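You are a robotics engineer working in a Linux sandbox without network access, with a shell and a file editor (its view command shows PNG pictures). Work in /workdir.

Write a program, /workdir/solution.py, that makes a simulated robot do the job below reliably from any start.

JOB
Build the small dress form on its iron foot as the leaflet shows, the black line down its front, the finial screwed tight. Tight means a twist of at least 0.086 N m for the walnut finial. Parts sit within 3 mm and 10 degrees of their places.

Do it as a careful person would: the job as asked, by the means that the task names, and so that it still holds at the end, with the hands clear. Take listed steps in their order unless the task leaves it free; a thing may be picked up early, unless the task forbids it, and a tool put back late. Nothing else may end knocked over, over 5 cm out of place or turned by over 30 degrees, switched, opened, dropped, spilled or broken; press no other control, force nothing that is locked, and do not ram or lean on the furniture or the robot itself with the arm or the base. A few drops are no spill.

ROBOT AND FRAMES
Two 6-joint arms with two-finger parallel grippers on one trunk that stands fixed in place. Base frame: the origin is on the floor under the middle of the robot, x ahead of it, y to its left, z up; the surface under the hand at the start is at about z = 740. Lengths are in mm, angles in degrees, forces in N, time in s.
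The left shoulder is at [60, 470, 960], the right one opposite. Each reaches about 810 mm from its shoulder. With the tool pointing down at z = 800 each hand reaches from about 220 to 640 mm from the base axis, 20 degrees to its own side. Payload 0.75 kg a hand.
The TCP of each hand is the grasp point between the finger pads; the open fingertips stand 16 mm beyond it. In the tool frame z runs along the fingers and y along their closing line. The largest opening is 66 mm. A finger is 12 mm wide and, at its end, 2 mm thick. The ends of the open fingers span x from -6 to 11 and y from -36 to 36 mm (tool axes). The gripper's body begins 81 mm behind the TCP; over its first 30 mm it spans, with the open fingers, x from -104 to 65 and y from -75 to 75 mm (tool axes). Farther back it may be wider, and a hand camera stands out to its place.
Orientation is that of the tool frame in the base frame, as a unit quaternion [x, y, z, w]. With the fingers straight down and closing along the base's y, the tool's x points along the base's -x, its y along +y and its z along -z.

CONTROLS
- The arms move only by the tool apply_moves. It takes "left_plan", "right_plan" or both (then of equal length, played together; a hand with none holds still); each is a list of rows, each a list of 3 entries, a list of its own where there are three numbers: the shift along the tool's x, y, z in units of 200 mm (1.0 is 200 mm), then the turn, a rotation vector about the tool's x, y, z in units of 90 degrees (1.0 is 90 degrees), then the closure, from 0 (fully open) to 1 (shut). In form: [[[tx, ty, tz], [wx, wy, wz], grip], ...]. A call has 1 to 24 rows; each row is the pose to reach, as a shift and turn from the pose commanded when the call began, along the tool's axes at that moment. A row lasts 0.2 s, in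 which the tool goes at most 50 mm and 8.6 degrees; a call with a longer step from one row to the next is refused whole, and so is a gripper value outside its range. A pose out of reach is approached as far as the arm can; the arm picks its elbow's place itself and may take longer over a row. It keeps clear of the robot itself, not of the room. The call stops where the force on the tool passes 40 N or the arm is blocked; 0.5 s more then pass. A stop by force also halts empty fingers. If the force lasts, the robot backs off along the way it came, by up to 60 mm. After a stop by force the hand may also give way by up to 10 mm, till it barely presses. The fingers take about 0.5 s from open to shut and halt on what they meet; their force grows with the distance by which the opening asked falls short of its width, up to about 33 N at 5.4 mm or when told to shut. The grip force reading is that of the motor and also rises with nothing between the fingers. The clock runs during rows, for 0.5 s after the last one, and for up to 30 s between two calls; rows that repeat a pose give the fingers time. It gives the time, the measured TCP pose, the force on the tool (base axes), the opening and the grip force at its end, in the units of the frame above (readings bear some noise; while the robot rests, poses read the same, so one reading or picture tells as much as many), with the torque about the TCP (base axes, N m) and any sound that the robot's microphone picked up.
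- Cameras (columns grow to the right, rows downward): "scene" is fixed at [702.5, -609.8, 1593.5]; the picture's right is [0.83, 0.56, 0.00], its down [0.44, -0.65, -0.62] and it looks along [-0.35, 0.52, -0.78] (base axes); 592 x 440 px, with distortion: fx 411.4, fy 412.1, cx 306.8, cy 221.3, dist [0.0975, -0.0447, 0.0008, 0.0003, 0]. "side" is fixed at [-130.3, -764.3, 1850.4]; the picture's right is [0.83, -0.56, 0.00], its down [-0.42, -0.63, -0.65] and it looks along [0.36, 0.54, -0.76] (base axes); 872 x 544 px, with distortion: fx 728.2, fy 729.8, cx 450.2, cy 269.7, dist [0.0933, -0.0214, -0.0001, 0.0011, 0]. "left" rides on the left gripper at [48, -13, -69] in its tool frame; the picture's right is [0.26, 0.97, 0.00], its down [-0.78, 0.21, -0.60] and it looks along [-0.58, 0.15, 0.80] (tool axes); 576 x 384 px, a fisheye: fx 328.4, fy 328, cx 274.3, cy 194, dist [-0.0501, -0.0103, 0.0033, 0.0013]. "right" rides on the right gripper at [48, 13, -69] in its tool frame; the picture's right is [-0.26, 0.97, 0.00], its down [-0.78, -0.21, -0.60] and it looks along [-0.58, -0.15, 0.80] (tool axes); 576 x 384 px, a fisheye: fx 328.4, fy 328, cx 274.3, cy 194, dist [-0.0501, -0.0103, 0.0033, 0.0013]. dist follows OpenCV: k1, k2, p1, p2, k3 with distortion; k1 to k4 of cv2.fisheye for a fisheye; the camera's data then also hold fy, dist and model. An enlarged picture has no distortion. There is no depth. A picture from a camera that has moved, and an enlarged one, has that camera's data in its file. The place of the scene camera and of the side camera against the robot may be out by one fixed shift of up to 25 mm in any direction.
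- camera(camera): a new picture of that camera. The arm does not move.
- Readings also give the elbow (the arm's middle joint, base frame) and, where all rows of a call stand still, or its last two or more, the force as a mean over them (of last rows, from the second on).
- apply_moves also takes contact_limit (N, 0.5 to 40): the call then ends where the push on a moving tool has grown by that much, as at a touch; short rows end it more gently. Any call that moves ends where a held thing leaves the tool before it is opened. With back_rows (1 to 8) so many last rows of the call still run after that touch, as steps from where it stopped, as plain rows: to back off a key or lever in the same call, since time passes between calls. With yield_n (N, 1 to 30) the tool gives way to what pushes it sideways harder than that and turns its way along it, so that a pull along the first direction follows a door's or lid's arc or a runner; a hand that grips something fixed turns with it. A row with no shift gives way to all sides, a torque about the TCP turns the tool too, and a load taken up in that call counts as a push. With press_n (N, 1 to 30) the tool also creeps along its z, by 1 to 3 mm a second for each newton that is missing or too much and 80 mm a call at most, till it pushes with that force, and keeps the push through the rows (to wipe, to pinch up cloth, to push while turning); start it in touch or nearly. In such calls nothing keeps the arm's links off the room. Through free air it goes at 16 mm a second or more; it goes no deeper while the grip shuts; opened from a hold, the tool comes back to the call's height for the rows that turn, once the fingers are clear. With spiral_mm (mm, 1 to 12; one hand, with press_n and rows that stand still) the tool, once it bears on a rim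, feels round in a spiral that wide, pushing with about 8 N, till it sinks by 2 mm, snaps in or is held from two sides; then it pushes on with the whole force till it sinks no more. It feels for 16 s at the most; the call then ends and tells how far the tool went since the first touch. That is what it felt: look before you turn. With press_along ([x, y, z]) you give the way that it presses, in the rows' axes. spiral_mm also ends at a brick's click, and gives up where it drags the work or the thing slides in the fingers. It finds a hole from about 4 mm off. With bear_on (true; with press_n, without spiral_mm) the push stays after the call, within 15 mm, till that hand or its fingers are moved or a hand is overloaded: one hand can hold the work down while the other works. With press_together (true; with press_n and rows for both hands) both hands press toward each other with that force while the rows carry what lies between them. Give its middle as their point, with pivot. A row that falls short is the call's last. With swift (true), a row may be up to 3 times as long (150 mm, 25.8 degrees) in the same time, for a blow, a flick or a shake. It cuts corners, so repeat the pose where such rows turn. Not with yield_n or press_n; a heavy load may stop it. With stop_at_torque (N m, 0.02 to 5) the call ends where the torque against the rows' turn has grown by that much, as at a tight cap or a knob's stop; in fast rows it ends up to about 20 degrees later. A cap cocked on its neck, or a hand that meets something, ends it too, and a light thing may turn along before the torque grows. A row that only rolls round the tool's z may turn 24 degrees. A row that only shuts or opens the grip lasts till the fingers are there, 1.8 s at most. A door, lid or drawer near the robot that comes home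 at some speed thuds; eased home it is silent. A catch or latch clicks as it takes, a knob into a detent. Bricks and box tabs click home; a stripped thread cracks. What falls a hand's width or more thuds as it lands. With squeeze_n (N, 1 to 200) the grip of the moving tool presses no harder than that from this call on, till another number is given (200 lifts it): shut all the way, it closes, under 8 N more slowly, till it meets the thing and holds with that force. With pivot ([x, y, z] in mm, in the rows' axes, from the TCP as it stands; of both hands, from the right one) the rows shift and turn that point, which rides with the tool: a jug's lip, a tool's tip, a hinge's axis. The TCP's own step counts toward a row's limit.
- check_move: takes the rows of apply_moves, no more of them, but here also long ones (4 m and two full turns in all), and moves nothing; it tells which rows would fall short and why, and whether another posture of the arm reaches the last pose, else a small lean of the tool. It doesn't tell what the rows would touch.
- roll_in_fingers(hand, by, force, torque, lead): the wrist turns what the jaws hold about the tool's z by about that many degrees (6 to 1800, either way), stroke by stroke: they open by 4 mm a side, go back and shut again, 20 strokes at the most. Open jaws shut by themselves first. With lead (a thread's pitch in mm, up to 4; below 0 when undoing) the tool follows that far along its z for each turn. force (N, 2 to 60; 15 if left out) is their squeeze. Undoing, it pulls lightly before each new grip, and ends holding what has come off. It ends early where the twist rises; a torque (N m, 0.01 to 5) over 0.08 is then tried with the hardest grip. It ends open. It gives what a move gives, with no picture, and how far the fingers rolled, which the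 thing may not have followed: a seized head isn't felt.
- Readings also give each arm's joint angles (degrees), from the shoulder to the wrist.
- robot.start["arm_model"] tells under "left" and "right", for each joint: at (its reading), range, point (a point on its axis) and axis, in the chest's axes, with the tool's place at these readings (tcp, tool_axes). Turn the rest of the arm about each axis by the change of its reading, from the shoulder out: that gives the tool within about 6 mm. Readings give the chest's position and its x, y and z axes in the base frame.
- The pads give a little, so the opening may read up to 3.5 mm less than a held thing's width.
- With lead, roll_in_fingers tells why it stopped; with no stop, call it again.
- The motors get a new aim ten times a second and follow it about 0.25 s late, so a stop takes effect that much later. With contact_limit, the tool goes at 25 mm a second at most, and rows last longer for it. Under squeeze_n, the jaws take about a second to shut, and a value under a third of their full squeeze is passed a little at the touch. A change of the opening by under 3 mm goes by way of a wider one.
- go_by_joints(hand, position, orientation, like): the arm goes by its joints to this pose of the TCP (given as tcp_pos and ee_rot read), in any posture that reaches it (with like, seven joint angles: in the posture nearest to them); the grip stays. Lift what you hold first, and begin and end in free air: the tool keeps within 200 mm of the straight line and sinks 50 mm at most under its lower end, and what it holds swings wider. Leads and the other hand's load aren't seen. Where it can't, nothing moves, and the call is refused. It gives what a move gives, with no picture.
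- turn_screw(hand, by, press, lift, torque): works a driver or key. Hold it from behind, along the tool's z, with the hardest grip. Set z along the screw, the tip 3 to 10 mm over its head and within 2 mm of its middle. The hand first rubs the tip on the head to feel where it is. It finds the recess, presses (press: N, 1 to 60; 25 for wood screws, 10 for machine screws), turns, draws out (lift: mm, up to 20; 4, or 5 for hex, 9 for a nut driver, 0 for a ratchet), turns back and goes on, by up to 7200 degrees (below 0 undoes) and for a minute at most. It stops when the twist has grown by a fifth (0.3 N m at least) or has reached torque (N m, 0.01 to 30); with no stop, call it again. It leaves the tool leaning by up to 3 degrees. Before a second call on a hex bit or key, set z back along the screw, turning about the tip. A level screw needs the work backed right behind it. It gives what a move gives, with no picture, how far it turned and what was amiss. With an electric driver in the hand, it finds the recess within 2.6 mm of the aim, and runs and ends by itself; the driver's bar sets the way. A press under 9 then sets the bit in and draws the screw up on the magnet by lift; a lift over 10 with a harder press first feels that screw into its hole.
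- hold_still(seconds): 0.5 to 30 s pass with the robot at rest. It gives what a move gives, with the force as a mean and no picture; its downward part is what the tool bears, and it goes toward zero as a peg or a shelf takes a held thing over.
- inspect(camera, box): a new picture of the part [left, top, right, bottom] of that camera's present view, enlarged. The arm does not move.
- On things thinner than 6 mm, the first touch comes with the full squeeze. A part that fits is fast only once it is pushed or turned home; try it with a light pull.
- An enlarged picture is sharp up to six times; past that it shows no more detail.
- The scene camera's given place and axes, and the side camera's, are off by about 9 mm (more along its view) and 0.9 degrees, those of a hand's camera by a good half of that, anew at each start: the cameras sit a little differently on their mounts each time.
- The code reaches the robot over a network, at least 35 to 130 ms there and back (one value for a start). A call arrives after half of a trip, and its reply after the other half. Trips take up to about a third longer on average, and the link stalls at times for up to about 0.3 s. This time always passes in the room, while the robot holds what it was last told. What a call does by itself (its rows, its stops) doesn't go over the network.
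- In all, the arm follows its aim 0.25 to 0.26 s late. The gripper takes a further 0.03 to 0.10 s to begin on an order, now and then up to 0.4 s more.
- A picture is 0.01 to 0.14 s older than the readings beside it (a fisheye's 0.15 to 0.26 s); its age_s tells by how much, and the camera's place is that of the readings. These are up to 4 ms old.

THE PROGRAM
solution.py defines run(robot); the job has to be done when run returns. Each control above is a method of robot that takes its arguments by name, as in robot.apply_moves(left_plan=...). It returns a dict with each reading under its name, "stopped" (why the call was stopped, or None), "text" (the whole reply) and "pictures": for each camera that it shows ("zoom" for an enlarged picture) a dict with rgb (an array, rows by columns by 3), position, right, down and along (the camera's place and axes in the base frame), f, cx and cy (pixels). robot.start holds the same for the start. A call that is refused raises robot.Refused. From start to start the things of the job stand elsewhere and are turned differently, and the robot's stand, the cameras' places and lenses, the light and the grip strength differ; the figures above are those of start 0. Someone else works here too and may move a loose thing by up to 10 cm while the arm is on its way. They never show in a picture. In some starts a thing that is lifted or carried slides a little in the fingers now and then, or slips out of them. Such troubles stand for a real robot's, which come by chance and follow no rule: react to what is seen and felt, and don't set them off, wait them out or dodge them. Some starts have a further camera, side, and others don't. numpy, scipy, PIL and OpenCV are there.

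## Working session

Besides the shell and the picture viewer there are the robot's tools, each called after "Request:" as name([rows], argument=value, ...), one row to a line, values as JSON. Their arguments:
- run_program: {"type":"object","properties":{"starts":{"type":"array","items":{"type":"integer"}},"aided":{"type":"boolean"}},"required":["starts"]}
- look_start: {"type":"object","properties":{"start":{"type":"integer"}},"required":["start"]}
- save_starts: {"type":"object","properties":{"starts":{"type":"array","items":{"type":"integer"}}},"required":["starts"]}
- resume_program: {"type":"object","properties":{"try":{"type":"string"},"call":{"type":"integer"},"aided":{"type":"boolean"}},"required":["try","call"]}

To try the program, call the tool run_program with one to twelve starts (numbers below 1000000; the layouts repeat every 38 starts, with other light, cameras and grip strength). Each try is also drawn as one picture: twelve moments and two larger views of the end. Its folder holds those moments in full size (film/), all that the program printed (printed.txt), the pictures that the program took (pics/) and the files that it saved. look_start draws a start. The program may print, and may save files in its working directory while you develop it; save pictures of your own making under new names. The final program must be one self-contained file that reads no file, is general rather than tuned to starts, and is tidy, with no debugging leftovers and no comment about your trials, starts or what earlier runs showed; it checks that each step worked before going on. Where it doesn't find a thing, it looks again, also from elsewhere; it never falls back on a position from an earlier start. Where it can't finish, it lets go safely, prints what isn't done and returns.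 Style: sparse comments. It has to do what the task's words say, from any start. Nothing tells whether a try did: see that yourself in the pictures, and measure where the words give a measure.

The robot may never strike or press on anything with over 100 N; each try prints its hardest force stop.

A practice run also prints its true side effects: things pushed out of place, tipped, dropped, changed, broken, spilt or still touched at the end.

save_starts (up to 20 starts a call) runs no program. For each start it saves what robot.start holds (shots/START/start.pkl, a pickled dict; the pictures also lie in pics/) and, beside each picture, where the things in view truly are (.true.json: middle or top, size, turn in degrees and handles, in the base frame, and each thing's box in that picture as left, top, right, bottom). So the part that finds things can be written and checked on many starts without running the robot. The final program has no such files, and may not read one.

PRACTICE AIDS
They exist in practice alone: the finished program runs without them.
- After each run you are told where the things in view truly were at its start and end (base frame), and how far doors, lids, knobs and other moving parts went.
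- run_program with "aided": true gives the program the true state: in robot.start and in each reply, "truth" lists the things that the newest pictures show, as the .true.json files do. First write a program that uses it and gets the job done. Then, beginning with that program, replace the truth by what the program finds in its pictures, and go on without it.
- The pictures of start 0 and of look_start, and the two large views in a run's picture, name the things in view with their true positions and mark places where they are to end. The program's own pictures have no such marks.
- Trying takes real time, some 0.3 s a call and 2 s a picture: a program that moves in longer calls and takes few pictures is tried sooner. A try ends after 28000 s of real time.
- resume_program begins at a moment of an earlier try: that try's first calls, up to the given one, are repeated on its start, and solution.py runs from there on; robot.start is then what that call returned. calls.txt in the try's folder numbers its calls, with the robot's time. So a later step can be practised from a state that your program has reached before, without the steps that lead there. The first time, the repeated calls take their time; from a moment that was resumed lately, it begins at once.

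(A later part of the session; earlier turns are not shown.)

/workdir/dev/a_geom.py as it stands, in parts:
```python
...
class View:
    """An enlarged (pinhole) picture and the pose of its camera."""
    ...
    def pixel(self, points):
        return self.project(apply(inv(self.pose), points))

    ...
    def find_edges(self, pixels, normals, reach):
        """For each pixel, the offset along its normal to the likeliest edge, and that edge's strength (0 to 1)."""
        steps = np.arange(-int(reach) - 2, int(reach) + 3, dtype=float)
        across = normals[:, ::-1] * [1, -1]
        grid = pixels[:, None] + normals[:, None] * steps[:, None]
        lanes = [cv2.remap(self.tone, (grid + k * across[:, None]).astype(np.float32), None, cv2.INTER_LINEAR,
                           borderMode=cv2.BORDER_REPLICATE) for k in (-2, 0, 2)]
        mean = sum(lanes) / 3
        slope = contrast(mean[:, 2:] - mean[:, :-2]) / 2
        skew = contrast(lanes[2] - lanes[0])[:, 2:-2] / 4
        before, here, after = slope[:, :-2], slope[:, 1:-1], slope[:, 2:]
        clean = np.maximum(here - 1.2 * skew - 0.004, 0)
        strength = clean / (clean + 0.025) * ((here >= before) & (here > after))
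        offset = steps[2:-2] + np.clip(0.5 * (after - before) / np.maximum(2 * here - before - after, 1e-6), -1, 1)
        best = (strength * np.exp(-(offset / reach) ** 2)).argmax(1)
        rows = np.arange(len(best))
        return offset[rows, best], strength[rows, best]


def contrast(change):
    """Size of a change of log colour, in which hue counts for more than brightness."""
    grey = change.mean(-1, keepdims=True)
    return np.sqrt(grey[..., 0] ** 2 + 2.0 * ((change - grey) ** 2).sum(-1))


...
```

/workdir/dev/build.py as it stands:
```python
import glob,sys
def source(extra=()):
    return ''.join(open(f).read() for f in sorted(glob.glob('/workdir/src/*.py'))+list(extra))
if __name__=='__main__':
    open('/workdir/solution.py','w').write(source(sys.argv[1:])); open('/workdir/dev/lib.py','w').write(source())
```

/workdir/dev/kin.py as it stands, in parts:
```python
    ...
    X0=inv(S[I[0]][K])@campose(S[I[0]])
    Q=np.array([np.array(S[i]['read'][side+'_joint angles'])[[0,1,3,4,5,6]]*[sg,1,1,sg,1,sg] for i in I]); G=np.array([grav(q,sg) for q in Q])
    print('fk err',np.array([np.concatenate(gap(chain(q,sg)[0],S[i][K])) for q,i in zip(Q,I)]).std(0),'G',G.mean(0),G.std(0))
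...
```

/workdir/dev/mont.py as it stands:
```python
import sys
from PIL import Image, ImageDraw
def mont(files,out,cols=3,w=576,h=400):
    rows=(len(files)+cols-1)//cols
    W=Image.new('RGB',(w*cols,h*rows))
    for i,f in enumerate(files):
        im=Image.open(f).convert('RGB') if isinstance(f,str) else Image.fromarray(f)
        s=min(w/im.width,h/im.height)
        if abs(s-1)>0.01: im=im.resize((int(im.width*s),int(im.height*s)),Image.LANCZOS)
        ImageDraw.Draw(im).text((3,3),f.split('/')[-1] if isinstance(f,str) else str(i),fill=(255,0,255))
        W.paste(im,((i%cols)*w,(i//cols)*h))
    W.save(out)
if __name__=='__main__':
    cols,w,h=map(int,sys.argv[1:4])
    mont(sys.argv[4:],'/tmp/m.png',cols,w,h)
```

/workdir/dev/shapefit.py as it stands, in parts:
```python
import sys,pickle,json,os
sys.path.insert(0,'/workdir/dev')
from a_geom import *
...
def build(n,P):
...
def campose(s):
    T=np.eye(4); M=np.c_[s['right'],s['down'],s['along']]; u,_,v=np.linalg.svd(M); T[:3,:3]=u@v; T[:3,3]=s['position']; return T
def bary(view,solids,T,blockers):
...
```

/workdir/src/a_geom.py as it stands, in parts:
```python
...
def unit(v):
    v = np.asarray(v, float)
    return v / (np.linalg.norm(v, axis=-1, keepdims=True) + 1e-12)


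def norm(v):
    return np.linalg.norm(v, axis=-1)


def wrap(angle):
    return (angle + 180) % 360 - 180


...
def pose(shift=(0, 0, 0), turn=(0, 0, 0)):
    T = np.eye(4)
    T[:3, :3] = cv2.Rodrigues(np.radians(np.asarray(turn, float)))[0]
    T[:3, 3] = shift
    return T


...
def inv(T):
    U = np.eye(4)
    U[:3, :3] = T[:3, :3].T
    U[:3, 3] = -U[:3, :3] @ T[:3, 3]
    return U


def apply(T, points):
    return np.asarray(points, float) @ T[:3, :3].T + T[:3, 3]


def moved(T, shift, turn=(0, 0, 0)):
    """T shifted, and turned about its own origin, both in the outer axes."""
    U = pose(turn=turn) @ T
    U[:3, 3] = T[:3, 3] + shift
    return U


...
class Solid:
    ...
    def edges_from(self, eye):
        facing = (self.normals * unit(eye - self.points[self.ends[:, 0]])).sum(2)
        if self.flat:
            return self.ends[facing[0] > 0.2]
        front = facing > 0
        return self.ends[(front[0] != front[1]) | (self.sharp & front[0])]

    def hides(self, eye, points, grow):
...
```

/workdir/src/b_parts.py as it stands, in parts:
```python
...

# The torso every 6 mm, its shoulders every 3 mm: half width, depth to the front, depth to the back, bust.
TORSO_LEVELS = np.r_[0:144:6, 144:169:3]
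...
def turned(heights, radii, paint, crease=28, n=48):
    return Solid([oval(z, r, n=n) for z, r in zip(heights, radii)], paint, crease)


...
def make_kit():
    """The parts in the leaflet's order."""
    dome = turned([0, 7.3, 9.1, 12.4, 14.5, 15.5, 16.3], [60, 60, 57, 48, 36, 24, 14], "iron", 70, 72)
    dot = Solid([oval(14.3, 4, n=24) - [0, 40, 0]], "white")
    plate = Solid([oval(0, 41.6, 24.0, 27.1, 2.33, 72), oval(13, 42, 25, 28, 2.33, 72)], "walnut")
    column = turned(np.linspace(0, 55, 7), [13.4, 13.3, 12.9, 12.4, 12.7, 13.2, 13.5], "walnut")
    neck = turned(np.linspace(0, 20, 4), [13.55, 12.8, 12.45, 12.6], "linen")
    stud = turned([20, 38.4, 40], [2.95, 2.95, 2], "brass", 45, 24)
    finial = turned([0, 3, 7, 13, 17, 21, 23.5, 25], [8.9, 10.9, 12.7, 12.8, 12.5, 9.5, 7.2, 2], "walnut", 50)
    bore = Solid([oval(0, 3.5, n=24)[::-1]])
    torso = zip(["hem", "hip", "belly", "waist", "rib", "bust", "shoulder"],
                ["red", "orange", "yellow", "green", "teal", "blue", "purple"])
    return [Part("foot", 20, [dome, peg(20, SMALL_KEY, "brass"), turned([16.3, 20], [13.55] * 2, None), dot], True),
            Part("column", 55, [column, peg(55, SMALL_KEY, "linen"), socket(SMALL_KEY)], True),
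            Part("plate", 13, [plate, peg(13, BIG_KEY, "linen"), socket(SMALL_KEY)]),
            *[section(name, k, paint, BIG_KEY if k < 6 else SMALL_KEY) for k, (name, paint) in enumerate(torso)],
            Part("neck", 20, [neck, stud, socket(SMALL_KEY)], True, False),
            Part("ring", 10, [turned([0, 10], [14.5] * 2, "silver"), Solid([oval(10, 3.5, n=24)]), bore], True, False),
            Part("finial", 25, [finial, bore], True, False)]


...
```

View /tmp/m.png

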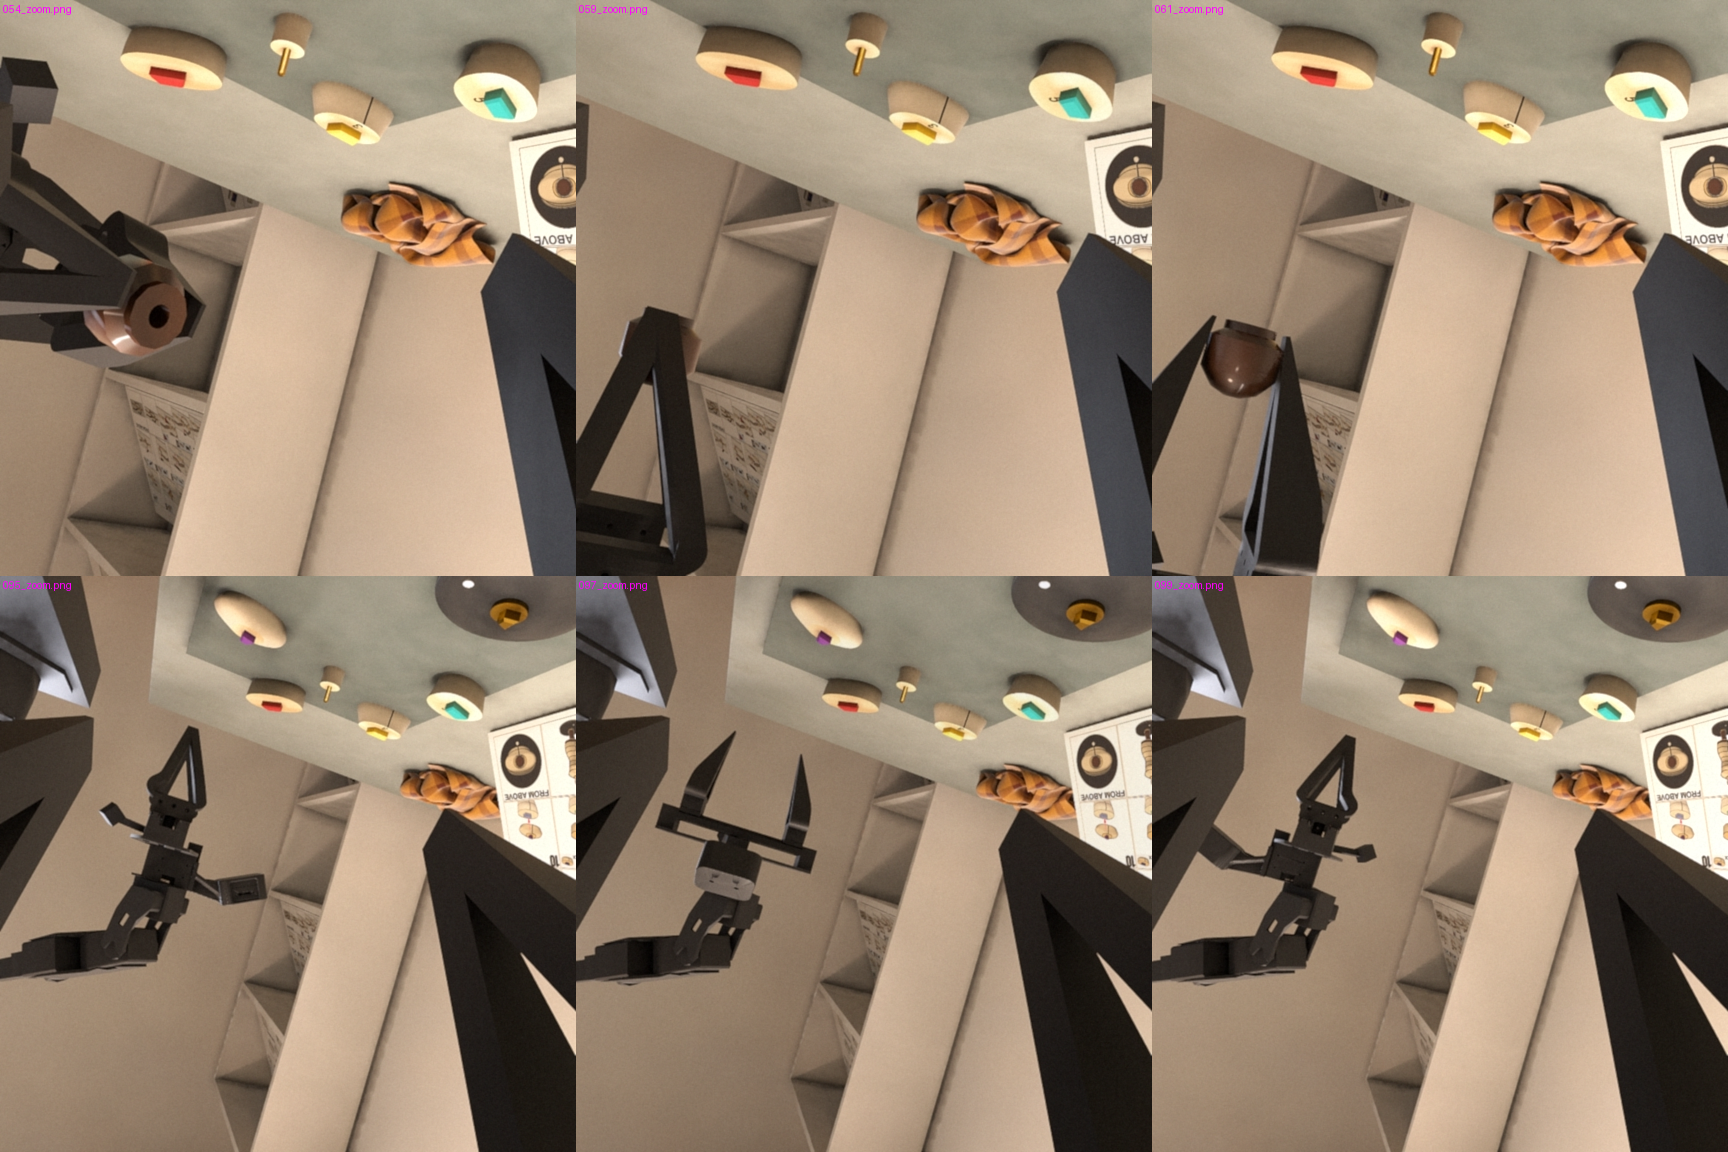

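```bash
cd /workdir; cat > /tmp/v.py <<'E'
import sys; sys.path.insert(0,'/workdir/dev')
from shapefit import *
S=pickle.load(open('runs/006_start0/shots.pkl','rb'))
def chain(q,sg):
    return pose((60,-470*sg,960),(0,0,q[0]))@pose(turn=(0,q[1],0))@pose((59.6,0,300),(0,q[2],0))@pose((0,0,300),(0,0,q[3]))@pose(turn=(0,q[4],0))@pose((0,0,199.7),(0,0,q[5]))
OFF={'right':[.49,-.18,-.12,-1.26,.18,-3.45],'left':[-.67,.24,-.43,2.06,.45,-6.52]}
def tool(s,side):
    sg=1 if side=='right' else -1
    return chain(np.array(s['read'][side+'_joint angles'])[[0,1,3,4,5,6]]*[sg,1,1,sg,1,sg]+OFF[side],sg)
def rect(s,ax,at,u0,u1,z0,z1,k,step):
    v=View(s,tool(s,'left')@inv(s['L'])@campose(s)); T=tool(s,'right')
    U,Zz=np.meshgrid(np.arange(u0,u1,1/k),np.arange(z0,z1,1/k)); P=np.stack([U,0*U+at,Zz] if ax==0 else [0*U+at,U,Zz],-1)
    im=cv2.remap(v.rgb,v.pixel(apply(T,P)).astype(np.float32),None,cv2.INTER_CUBIC); im=(255*(im/255.)**.6).astype(np.uint8)
    for u in range(u0,u1,step): im[::3,int((u-u0)*k)]=(0,255,255); cv2.putText(im,str(u),(int((u-u0)*k),10),0,.35,(255,0,0))
    for z in range(z0,z1,step): im[int((z-z0)*k),::3]=(0,255,255); cv2.putText(im,str(z),(0,int((z-z0)*k)),0,.35,(255,0,0))
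    print(apply(inv(T),v.pose[:3,3]))
    return im
G=[s for s in S if s['tag']=='gripper']; F=[s for s in S if s['tag']=='sidefinial']
mont([rect(G[0],0,0,-140,140,-240,40,2.4,20),rect(G[1],1,0,-140,140,-240,40,2.4,20),rect(G[0],0,36,-60,60,-90,30,5.6,10),rect(F[1],1,0,-25,25,-20,30,13.4,5)],'/tmp/m.png',2,672,672)
E
python3 /tmp/v.py
```

```text
[ -10.9   511.65 -107.58]
[-511.61  -12.15 -105.66]
[ -10.9   511.65 -107.58]
[-256.    19.     3.7]
```

View /tmp/m.png

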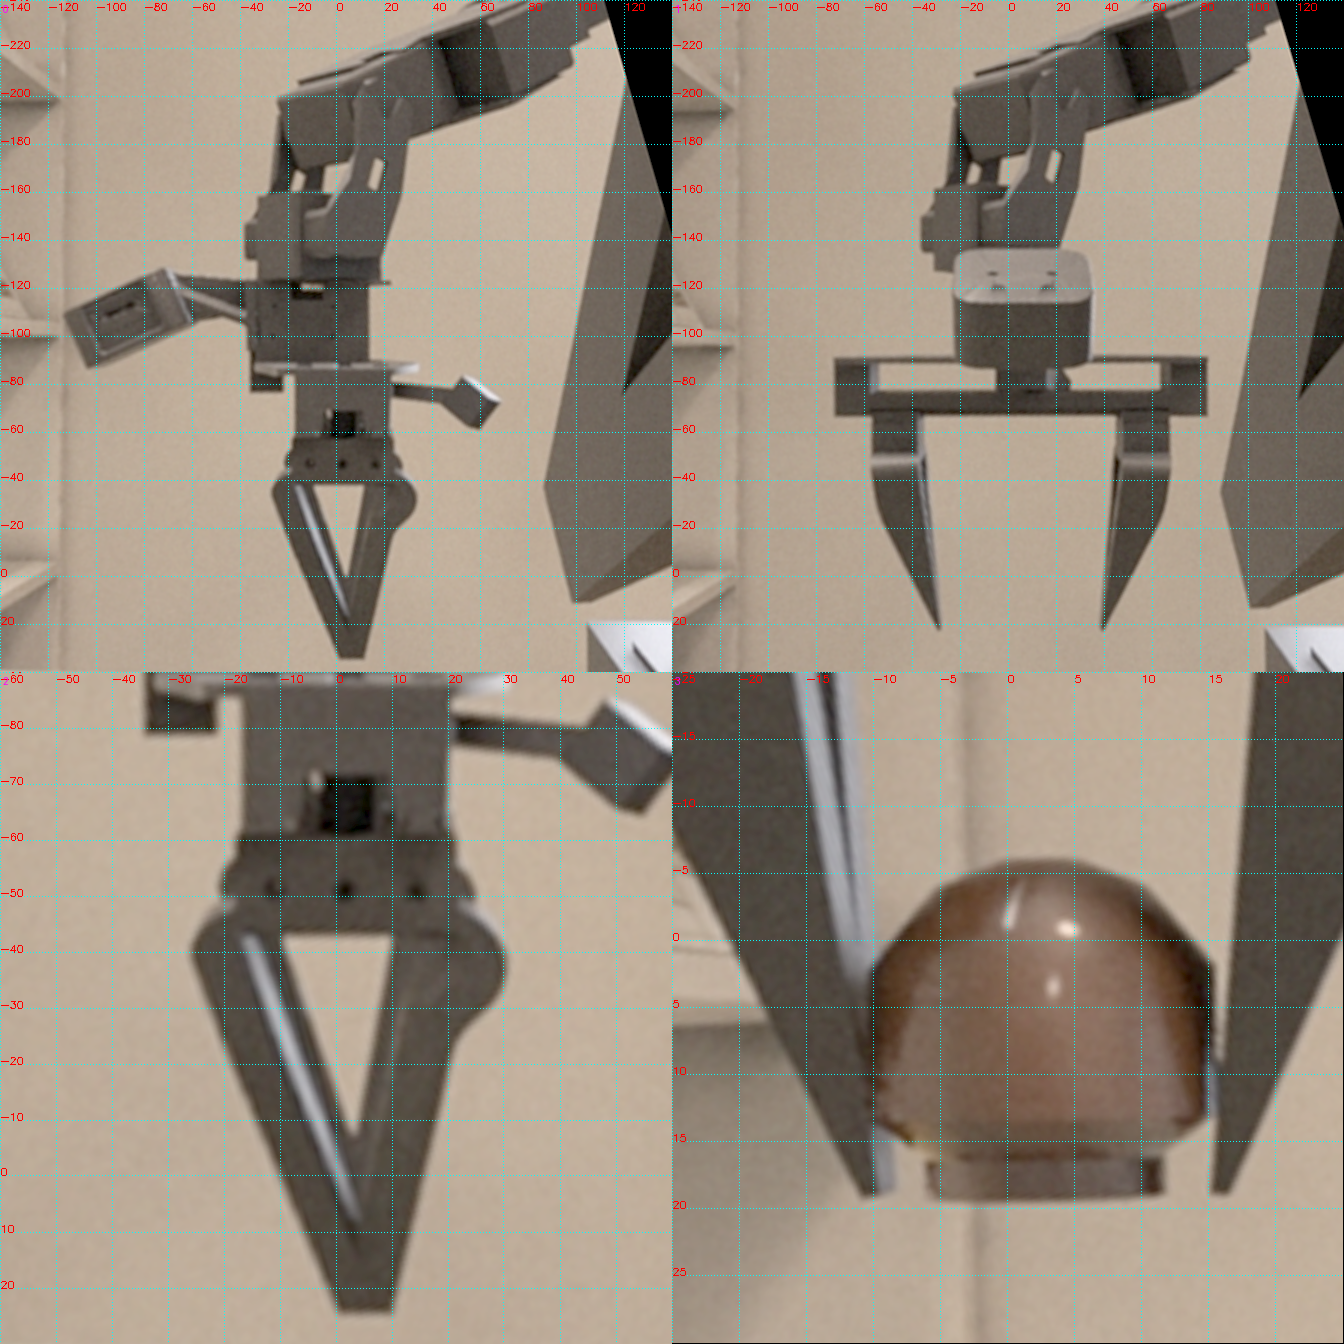

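```bash
cd /workdir; python3 - <<'E'
s=open('src/b_parts.py').read()
s=s.replace('''    finial = turned([0, 3, 7, 13, 17, 21, 23.5, 25], [8.9, 10.9, 12.7, 12.8, 12.5, 9.5, 7.2, 2], "walnut", 50)
''','''    finial = turned([3.1, 6.2, 17.5, 20.5, 23, 25], [9.2, 12.7, 12.7, 10.3, 7.3, 2.2], "walnut", 60)
''').replace('[finial, bore]','[finial, turned([0, 3.1], [8.9] * 2, None), bore]')
open('src/b_parts.py','w').write(s)
E
cat > src/c_vision.py <<'E'


# ---------------------------------------------------------------- pictures

PAINTS = {}


def contrast(change):
    """Size of a change of log colour, in which hue counts for more than brightness."""
    r, g, b = change[..., 0], change[..., 1], change[..., 2]
    return np.sqrt(np.maximum(2 * (r * r + g * g + b * b) - 5 / 9 * (r + g + b) ** 2, 0))


class Pinhole:
    def __init__(self, camera_pose, f, centre, size):
        self.pose, self.f, self.centre, self.size = camera_pose, f, np.array(centre), np.array(size)

    @property
    def eye(self):
        return self.pose[:3, 3]

    def pixel(self, points):
        seen = (points - self.eye) @ self.pose[:3, :3]
        return seen[..., :2] / np.maximum(seen[..., 2:], 2) * self.f + self.centre

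    def ray(self, pixel):
        xy = (np.asarray(pixel, float) - self.centre) / self.f
        return np.concatenate([xy, np.ones_like(xy[..., :1])], -1) @ self.pose[:3, :3].T

    def shows(self, points, margin=3):
        pixels = self.pixel(points)
        return ((pixels > margin) & (pixels < self.size - 1 - margin)).all(-1)

    def grain(self, point):
        """Millimetres per pixel at a point."""
        return max((point - self.eye) @ self.pose[:3, 2], 20) / self.f

    def outline(self, part, T, count):
        """About `count` points on the edges that a part at pose T shows, their pixels and their normals there."""
        eye = apply(inv(T), self.eye)
        edges = [solid.points[solid.edges_from(eye)] for solid in part.solids]
        owner = np.repeat(np.arange(len(edges)), [len(e) for e in edges])
        ends = np.concatenate(edges)
        seen = self.pixel(apply(T, ends))
        run = np.r_[0, np.cumsum(norm(seen[:, 1] - seen[:, 0]) + 1e-9)]
        at = (np.arange(count) + 0.5) * run[-1] / count
        i = np.searchsorted(run, at) - 1
        ways = ends[i, 1] - ends[i, 0]
        points = ends[i, 0] + ways * ((at - run[i]) / (run[i + 1] - run[i]))[:, None]
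        keep = unhidden(part, eye, points, owner[i])
        points, ways = apply(T, points[keep]), unit(ways[keep]) @ T[:3, :3].T
        pixels = self.pixel(points)
        return points, pixels, unit(self.pixel(points + 0.05 * ways) - pixels)[:, ::-1] * [1, -1]

    def patches(self, part, T):
        """For each paint of a part, points that ought to show it."""
        owner = np.repeat(np.arange(len(part.solids)), [len(solid.probes) for solid in part.solids])
        probes = np.concatenate([solid.probes for solid in part.solids])
        keep = unhidden(part, apply(inv(T), self.eye), probes, owner)
        return [(solid.paint, apply(T, probes[keep & (owner == k)])) for k, solid in enumerate(part.solids)
                if solid.paint and keep[owner == k].any()]


def unhidden(part, eye, points, owner):
    keep = np.ones(len(points), bool)
    for k, solid in enumerate(part.solids):
        if not solid.flat:
            test = keep & (owner != k)
            keep[test] = ~solid.hides(eye, points[test], -0.5)
    return keep


class View(Pinhole):
    """An enlarged picture. Its blockers, each (solid, pose, margin), are what stands in its way."""

    def __init__(self, picture, camera_pose, blockers=()):
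        super().__init__(camera_pose, picture["f"], (picture["cx"], picture["cy"]), picture["rgb"].shape[1::-1])
        self.tone = cv2.GaussianBlur(np.log(picture["rgb"].astype(np.float32) + 40), (0, 0), 0.9)
        self.blockers = list(blockers)
        self.cast = np.zeros(3, np.float32)

    def clear(self, points, blockers=()):
        keep = self.shows(points)
        for solid, T, margin in [*self.blockers, *blockers]:
            into = inv(T)
            keep[keep] = ~solid.hides(apply(into, self.eye), apply(into, points[keep]), margin)
        return keep

    def sample(self, pixels, image=None):
        return cv2.remap(self.tone if image is None else image, pixels.astype(np.float32), None, cv2.INTER_LINEAR,
                         borderMode=cv2.BORDER_REPLICATE)

    def find_edges(self, pixels, normals, reach):
        """For each pixel, the offset along its normal to the likeliest edge, and that edge's strength (0 to 1)."""
        steps = np.arange(-int(reach) - 2, int(reach) + 3, dtype=float)
        across = normals[:, None, ::-1] * [1, -1]
        lanes = [self.sample(pixels[:, None] + normals[:, None] * steps[:, None] + k * across) for k in (-2, 0, 2)]
        mean = sum(lanes) / 3
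        slope = contrast(mean[:, 2:] - mean[:, :-2]) / 2
        skew = contrast(lanes[2] - lanes[0])[:, 2:-2] / 4
        before, here, after = slope[:, :-2], slope[:, 1:-1], slope[:, 2:]
        clean = np.maximum(here - 1.2 * skew - 0.004, 0)
        strength = clean / (clean + 0.025) * ((here >= before) & (here > after))
        offset = steps[2:-2] + np.clip(0.5 * (after - before) / np.maximum(2 * here - before - after, 1e-6), -1, 1)
        best = (strength * np.exp(-(offset / reach) ** 2)).argmax(1)
        rows = np.arange(len(best))
        return offset[rows, best], strength[rows, best]


def likeness(tone, paint):
    return np.full(tone.shape[:-1], 0.5, np.float32)


class Chart(Pinhole):
    """A view redrawn coarsely, square to the x-y plane of `frame`, to try many places of a part at once."""

    def __init__(self, view, frame, radius, grain):
        eye, size = apply(inv(frame), view.eye), int(2 * radius / grain)
        super().__init__(frame @ pose(eye, (180, 0, 0)), eye[2] / grain,
                         size / 2 + eye[:2] * [1, -1] / grain, (size, size))
        grid = self.eye + eye[2] * self.ray(np.dstack(np.meshgrid(np.arange(size), np.arange(size))))
        blur = 0.4 * grain / view.grain(frame[:3, 3])
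        self.tone = view.sample(view.pixel(grid), cv2.GaussianBlur(view.tone, (0, 0), blur)) - view.cast
        known = view.shows(grid).astype(np.uint8)
        for solid, T, _ in view.blockers:
            corners = self.pixel(apply(T, solid.corners)).clip(-1e5, 1e5)
            cv2.fillConvexPoly(known, cv2.convexHull(corners.astype(np.int32)), 0)
        self.known = cv2.erode(known, np.ones((5, 5))) > 0
        gx, gy = cv2.Sobel(self.tone, -1, 1, 0) / 8, cv2.Sobel(self.tone, -1, 0, 1) / 8
        slopes = [contrast(gx * math.cos(a) + gy * math.sin(a)) for a in np.arange(8) * math.pi / 8]
        self.edges, self.paints = [], {}
        for k in range(8):
            clean = np.maximum(slopes[k] - 1.2 * slopes[k - 4], 0)
            clean = cv2.dilate(clean / (clean + 0.04), np.ones((3, 3))) / 2 + clean / (clean + 0.04) / 2
            self.edges.append(cv2.GaussianBlur(np.where(self.known, clean, np.float32(0.2)), (0, 0), 0.7))

    def slide(self, part, T, radius):
        """The best score, and its pose, among the shifts of pose T within the plane."""
        grain = self.grain(apply(T, part.middle))
        n = math.ceil(radius / grain)

        def mean(images, pixels):
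            corners = np.clip(np.round(pixels).astype(int) - n, 0, self.size - 2 * n - 1).tolist()
            return sum(im[y:y + 2 * n + 1, x:x + 2 * n + 1] for im, (x, y) in zip(images, corners)) / len(corners)

        _, pixels, normals = self.outline(part, T, 80)
        facing = np.round(np.arctan2(normals[:, 1], normals[:, 0]) / math.pi * 8).astype(int) % 8
        score = mean([self.edges[k] for k in facing], pixels)
        for paint, points in self.patches(part, T):
            score = score * (0.4 + 0.6 * mean(itertools.repeat(self.paint(paint)), self.pixel(points)))
        y, x = np.unravel_index(score.argmax(), score.shape)
        return float(score[y, x]), moved(T, self.pose[:3, :2] @ [x - n, y - n] * grain)

    def paint(self, name):
        if name not in self.paints:
            self.paints[name] = np.where(self.known, likeness(self.tone, name), np.float32(0.2))
        return self.paints[name]


class Fit:
    """A part's pose, fitted to the edges of a view from a guess whose doubt (mm, degrees; base axes) is given."""

    def __init__(self, view, part, guess, doubt, blockers=(), reach=3.0):
        prior = np.diag(1 / np.square(doubt, dtype=float))
        grain = view.grain(apply(guess, part.middle))
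        count = int(np.clip(4 * part.radius / grain, 80, 320))
        self.part, self.pose, self.quality, self.share = part, guess, 0.0, 0.0
        for reach in np.geomspace(np.clip(reach / grain, 4, 30), 2.5, 6):
            points, pixels, normals = view.outline(part, self.pose, count)
            keep = view.clear(points, blockers)
            if keep.sum() < 20:
                return
            points, pixels, normals = points[keep], pixels[keep], normals[keep]
            miss, strength = view.find_edges(pixels, normals, reach)
            seen = apply(inv(view.pose), points)
            pull = np.c_[normals, -(normals * seen[:, :2]).sum(1) / seen[:, 2]] * view.f / seen[:, 2:]
            pull = pull @ view.pose[:3, :3].T
            rates = np.c_[pull, np.radians(np.cross(points - self.pose[:3, 3], pull))]
            back, step = np.concatenate(gap(self.pose, guess)), np.zeros(6)
            for width in (reach, reach / 2, reach / 3):
                weight = strength / (1 + ((miss - rates @ step) / width) ** 2) ** 2 / (1 + (0.25 / grain) ** 2)
                self.information, evidence = rates.T @ (rates * weight[:, None]), rates.T @ (weight * miss)
                hold = prior * (reach / 2.5) ** 2
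                step = np.linalg.solve(self.information + hold, evidence + hold @ back)
            free = np.linalg.solve(self.information + np.diag([1e-3] * 3 + [1e-2] * 3), evidence - self.information @ step)
            self.pose = moved(self.pose, step[:3], step[3:])
        self.unbiased = moved(self.pose, free[:3], free[3:])
        self.share = keep.mean()
        close = np.exp(-((miss - rates @ step) / max(1.2, 0.35 / grain)) ** 2)
        self.edges = self.quality = (close * np.minimum(strength / 0.4, 1)).mean()
        self.tones = []
        for paint, points in view.patches(part, self.pose):
            points = points[view.clear(points, blockers)]
            if len(points):
                tones = view.sample(view.pixel(points)[None]) - view.cast
                self.tones.append((paint, tones[0]))
                self.quality *= min(1.0, 0.4 + 1.2 * likeness(tones, paint).mean())
E
cat > dev/common.py <<'E'
import sys,pickle,json,os,time
sys.path.insert(0,'/workdir/dev')
import build; open('/workdir/dev/lib.py','w').write(build.source())
from lib import *
from mont import mont
np.set_printoptions(precision=2,suppress=True,linewidth=170)
def campose(s):
    T=np.eye(4); u,_,v=np.linalg.svd(np.c_[s['right'],s['down'],s['along']]); T[:3,:3]=u@v; T[:3,3]=s['position']; return T
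KEY={'foot':'iron foot','column':'column','plate':'plate','hem':'hem section','hip':'hip','belly':'belly','waist':'waist','rib':'rib','bust':'bust','shoulder':'shoulder','neck':'linen neck','ring':'ring','finial':'finial','board':'work board','leaflet':'leaflet'}
def truth(start):
    out={}
    for c in('scene','side','left','right'):
        f=f'/workdir/shots/{start%38}/pics/000_{c}.true.json'
        if os.path.exists(f):
            for t in json.load(open(f))['things']:
                for k,v in KEY.items():
                    if v in t['name']: out[k]=t
    return out
def overlay(rgb,view,items,blockers=()):
    im=np.ascontiguousarray(rgb).copy()
    for part,T,*lab in items:
        p,px,_=view.outline(part,T,200); k=view.clear(p,blockers)
        for x,y in np.round(px[k]).astype(int): im[y,x]=(0,255,255)
        if lab: cv2.putText(im,lab[0],tuple(np.clip(view.pixel(T[:3,3])+[-25,-18],[0,10],view.size-[80,5]).astype(int).tolist()),0,.4,(255,0,255))
    return im
E
cat > /tmp/v.py <<'E'
import sys; sys.path.insert(0,'/workdir/dev')
from common import *
kit=make_kit(); data=[]; ims=[]
t0=time.time(); n=0
for st in (1,2,4,7,9,11,13,14,17):
    S=pickle.load(open(f'runs/006_start{st}/shots.pkl','rb')); tr=truth(st); qs=[]
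    B=pose(tr['board']['centre'],(0,0,tr['board']['yaw']+90)); G=apply(B,[(x,y,5) for x in range(-130,131,10) for y in range(-350,351,10)])
    for s in S:
        if s['tag'] not in('tile','swath'): continue
        v=View(s,campose(s)); g=G[v.shows(G)]
        if len(g)<60: continue
        tn=v.sample(v.pixel(g)[None])[0]; tn=tn[(tn[:,1]*2-tn[:,0]-tn[:,2]>.04)]
        bt=np.median(tn,0); items=[]
        for p in kit:
            if p.name not in tr or tr[p.name]['tilt']>2: continue
            t=tr[p.name]; T=pose((*t['centre'][:2],t['foot_top_z'][0]),(0,0,t['yaw']))
            if not v.shows(T[:3,3],40): continue
            ch=Chart(v,pose(apply(T,p.middle)),40+p.radius*1.3+10,1.5); sc,U=ch.slide(p,T,40); f=Fit(v,p,U,[10,10,10,3,3,10]); n+=1
            items.append((p,f.pose,'%.2f %.2f'%(sc,f.quality))); qs.append(f.quality)
            if f.quality>.6: data+=[(st,s['cam'],p.name,pt,tn,bt) for pt,tn in f.tones]
        if st in(4,13) and (s['tag']=='swath'): ims.append(overlay(s['rgb'],v,items))
    print(st,np.percentile(qs,[10,25,50,75]))
print(time.time()-t0,n)
pickle.dump(data,open('/tmp/col.pkl','wb')); mont(ims[:6],'/tmp/m.png',3,576,576)
E
python3 /tmp/v.py
```

```text
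1 [0.09 0.19 0.48 0.76]
2 [0.16 0.69 0.8  0.86]
4 [0.16 0.43 0.79 0.84]
7 [0.24 0.72 0.81 0.88]
9 [0.19 0.7  0.82 0.9 ]
11 [0.25 0.69 0.8  0.85]
13 [0.2  0.74 0.8  0.88]
14 [0.13 0.19 0.3  0.76]
17 [0.56 0.71 0.84 0.88]
6.23227858543396 425
```

View /tmp/m.png

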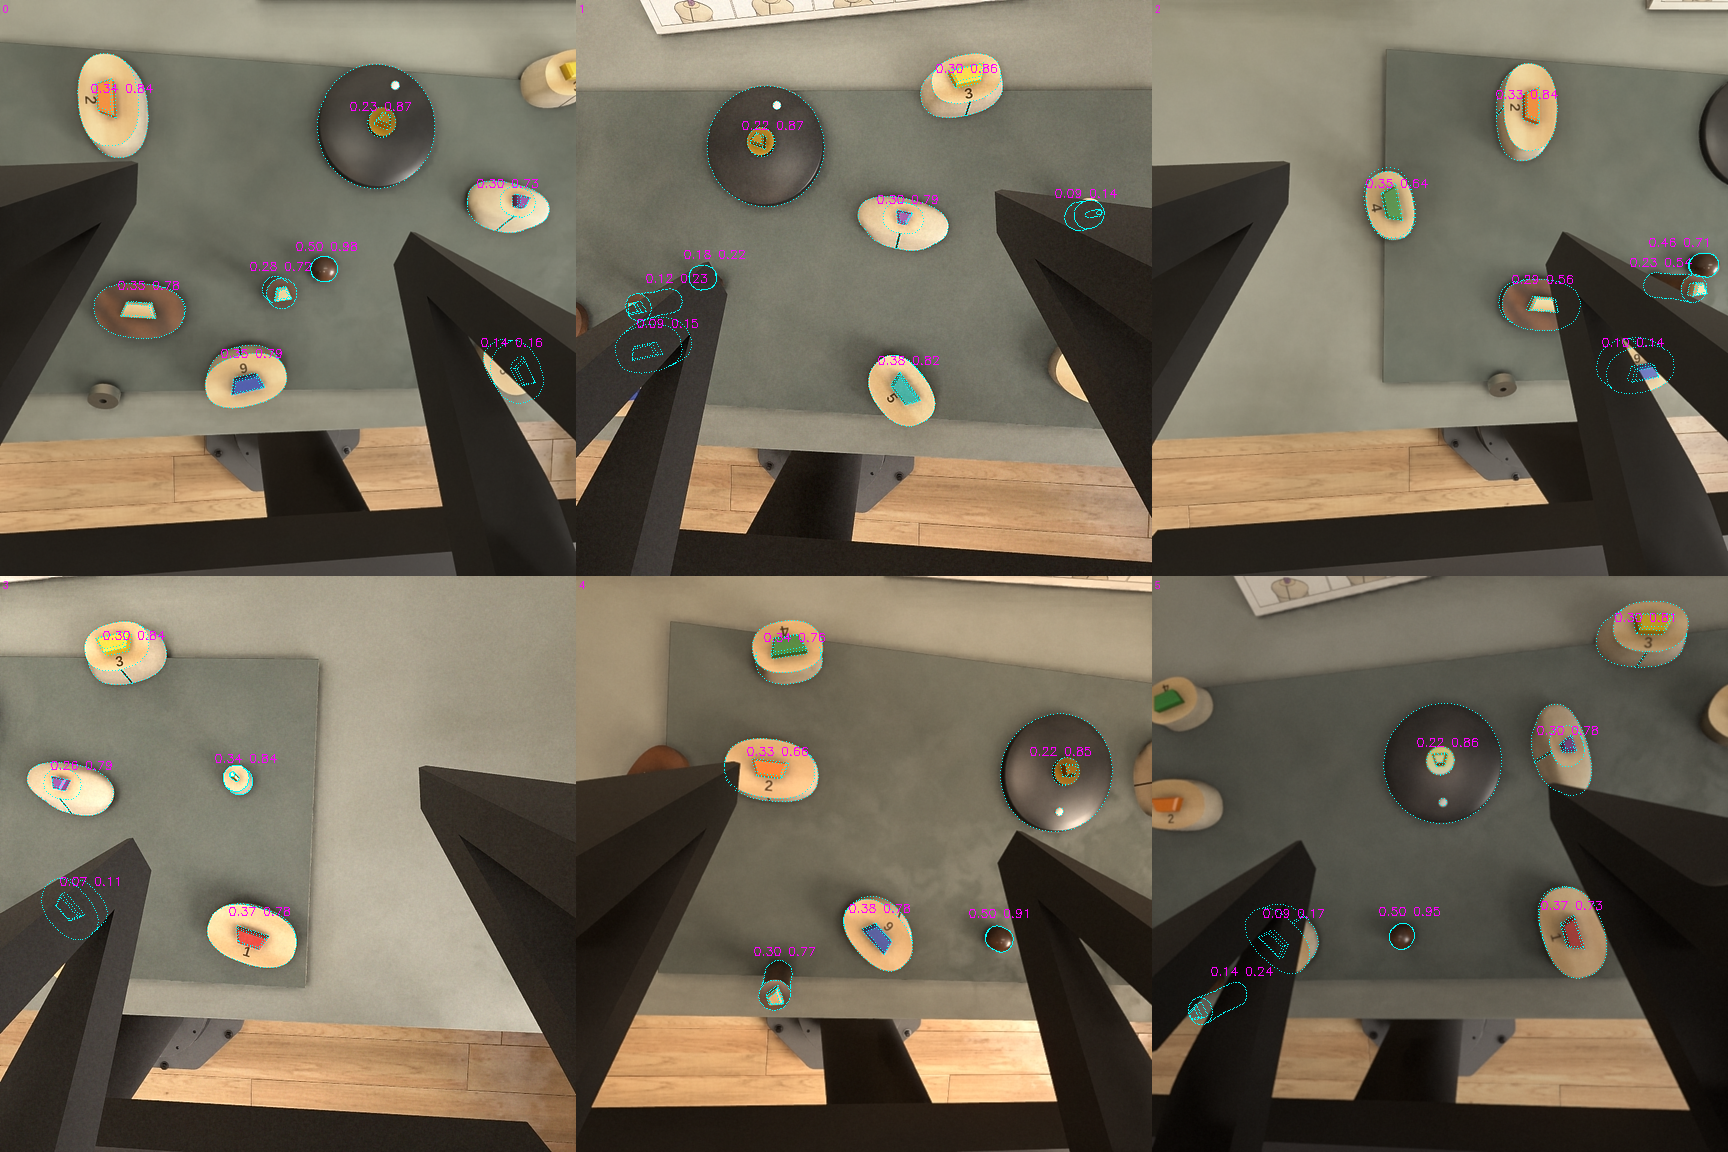

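```bash
cd /workdir; cat > /tmp/v.py <<'E'
import sys; sys.path.insert(0,'/workdir/dev')
from common import *
D=pickle.load(open('/tmp/col.pkl','rb'))
def hsv(t): return cv2.cvtColor(np.clip(np.exp(t)-40,1,300).astype(np.float32)[None],cv2.COLOR_RGB2HSV)[0]
B=np.array([d[5] for d in D]); 
seen=set()
for d in D:
    if d[:2] not in seen: seen.add(d[:2]); print(d[:2],(np.exp(d[5])-40).round(),end='; ')
print()
for wb in(0,1):
  for paint in sorted({d[3] for d in D}):
    T=[]
    for d in D:
        if d[3]==paint:
            c=np.exp(d[4])-40; b=np.exp(d[5])-40
            if wb: c=c/b*[100,102,87]
            T.append(np.log(c+40))
    H=hsv(np.concatenate(T)); H[:,0]=(H[:,0]+40)%360-40; p=[3,15,50,85,97]
    print('%7s'%paint,np.percentile(H[:,0],p).round(),np.percentile(H[:,1],p),np.percentile(H[:,2],p).round())
  print()
E
python3 /tmp/v.py
```

```text
(1, 'left') [158. 153. 134.]; (1, 'right') [140. 136. 119.]; (2, 'scene') [159. 148. 126.]; (2, 'left') [148. 141. 121.]; (2, 'right') [140. 133. 113.]; (4, 'scene') [129. 128. 109.]; (4, 'left') [112. 114. 100.]; (4, 'right') [116. 115. 100.]; (7, 'scene') [126. 124. 106.]; (7, 'left') [164. 167. 147.]; (7, 'right') [190. 186. 159.]; (9, 'scene') [121. 121. 106.]; (9, 'left') [103. 102.  89.]; (9, 'right') [143. 135. 113.]; (11, 'scene') [156. 155. 132.]; (11, 'left') [134. 132. 112.]; (11, 'right') [154. 150. 129.]; (13, 'scene') [103. 105.  90.]; (13, 'left') [116. 108.  89.]; (13, 'right') [81. 80. 70.]; (14, 'left') [125. 123. 110.]; (14, 'right') [128. 126. 109.]; (17, 'scene') [149. 147. 132.]; (17, 'left') [112. 112.  95.]; (17, 'right') [141. 130. 110.]; 
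   blue [229. 230. 232. 236. 239.] [0.36 0.43 0.52 0.58 0.61] [110. 148. 182. 206. 228.]
  brass [32. 35. 38. 44. 52.] [0.26 0.44 0.76 0.84 0.96] [ 81. 126. 170. 222. 247.]
  green [ 98. 101. 107. 109. 110.] [0.45 0.46 0.53 0.57 0.6 ] [ 92. 124. 143. 170. 207.]
   iron [22. 26. 32. 38. 53.] [0.07 0.13 0.18 0.27 0.6 ] [ 50.  68.  87. 125. 174.]
  linen [30. 33. 39. 56. 65.] [0.06 0.22 0.35 0.44 0.51] [142. 189. 240. 255. 255.]
 orange [23. 24. 27. 29. 35.] [0.48 0.58 0.71 0.79 0.85] [183. 219. 249. 254. 255.]
 purple [-34. 298. 303. 311. 318.] [0.36 0.43 0.48 0.51 0.53] [101. 131. 171. 216. 244.]
    red [1. 4. 5. 6. 9.] [0.33 0.55 0.69 0.74 0.79] [151. 182. 245. 254. 255.]
 silver [ 26.  31.  38.  89. 300.] [0.   0.02 0.13 0.25 0.32] [ 92. 155. 217. 255. 255.]
   teal [163. 167. 170. 172. 173.] [0.42 0.5  0.57 0.63 0.65] [124. 154. 199. 226. 234.]
 walnut [20. 21. 23. 25. 31.] [0.18 0.37 0.48 0.59 0.66] [ 55.  68. 114. 152. 197.]
  white [ 33.  38.  51.  66. 142.] [0.01 0.01 0.04 0.11 0.18] [191. 218. 242. 252. 254.]
 yellow [45. 47. 53. 60. 60.] [0.28 0.45 0.63 0.77 0.85] [184. 216. 254. 255. 255.]

   blue [228. 229. 230. 232. 235.] [0.39 0.44 0.53 0.6  0.62] [ 95. 124. 145. 156. 160.]
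  brass [33. 38. 40. 48. 59.] [0.25 0.43 0.75 0.83 0.96] [ 64. 100. 125. 162. 196.]
  green [101. 104. 109. 111. 113.] [0.45 0.47 0.53 0.56 0.59] [ 86. 115. 129. 138. 151.]
   iron [34. 37. 40. 45. 62.] [0.07 0.11 0.16 0.21 0.58] [ 47.  55.  66.  92. 120.]
  linen [ 35.  37.  43.  69. 100.] [0.07 0.21 0.32 0.42 0.48] [107. 147. 177. 198. 215.]
 orange [25. 26. 28. 32. 41.] [0.47 0.56 0.71 0.78 0.83] [138. 160. 186. 216. 218.]
 purple [-30. 296. 300. 309. 316.] [0.34 0.41 0.46 0.5  0.52] [ 76. 105. 130. 145. 165.]
    red [ 4.  5.  5.  7. 10.] [0.31 0.52 0.67 0.74 0.78] [112. 150. 164. 186. 197.]
 silver [ 36.  41.  57. 150. 183.] [0.03 0.05 0.13 0.22 0.27] [ 76. 118. 154. 192. 227.]
   teal [163. 168. 170. 171. 173.] [0.44 0.51 0.59 0.63 0.66] [ 90. 133. 151. 164. 179.]
 walnut [23. 24. 25. 28. 37.] [0.17 0.36 0.47 0.57 0.64] [ 40.  56.  89. 113. 152.]
  white [ 45.  58. 100. 169. 204.] [0.02 0.03 0.06 0.11 0.17] [147. 174. 190. 208. 237.]
 yellow [47. 48. 58. 67. 71.] [0.29 0.45 0.62 0.77 0.85] [140. 156. 190. 211. 227.]
```

```bash
cd /workdir; cat > /tmp/v.py <<'E'
import sys; sys.path.insert(0,'/workdir/dev')
from common import *
for st in range(20):
    al={}
    for c in('scene','side','left','right'):
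        f=f'/workdir/shots/{st}/pics/000_{c}.true.json'
        if os.path.exists(f):
            for t in json.load(open(f))['things']: al[t['name']]=t
    tr=truth(st); B=pose(tr['board']['centre'],(0,0,tr['board']['yaw']+90))
    o=[(n[:6],apply(inv(B),t['centre'])[:2].round().astype(int).tolist(),[int(v) for v in t['size']] if st<2 else '',int(wrap(t['yaw']-tr['board']['yaw']))) for n,t in al.items() if t not in tr.values() or 'leaf' in n]
    far=[(k,int(min(math.hypot(t['centre'][0]-60,t['centre'][1]-y) for y in(470,-470)))) for k,t in tr.items() if k not in('board','leaflet')]
    print(st,B[:2,3],o,[f for f in far if f[1]>640],len(tr))
E
python3 /tmp/v.py
```

```text
0 [462. -60.] [] [] 14
1 [ 423. -155.] [('dress ', [329, 18], [420, 193, 265], 10)] [] 15
2 [410. -58.] [] [('ring', 679)] 14
3 [458.  94.] [] [] 14
4 [463.  -2.] [] [('foot', 688)] 14
5 [462. -10.] [] [('foot', 651), ('ring', 673)] 14
6 [ 462. -160.] [] [('bust', 653)] 14
7 [461.  84.] [] [] 14
8 [412. -60.] [] [('column', 686)] 14
9 [462.  40.] [] [] 14
10 [462. 290.] [] [('belly', 676)] 14
11 [454. -38.] [('dress ', [315, -91], '', -11)] [] 15
12 [456. -58.] [] [] 14
13 [ 462. -110.] [] [] 14
14 [444.  38.] [('dress ', [330, 104], '', -9)] [] 15
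15 [462. -10.] [('dress ', [320, 96], '', 8)] [('foot', 644)] 15
16 [461.  -1.] [] [('foot', 667)] 14
17 [465.  -4.] [] [('foot', 664)] 14
18 [448.  15.] [] [('foot', 665)] 14
19 [456.  -9.] [] [('foot', 648), ('ring', 700)] 14
```

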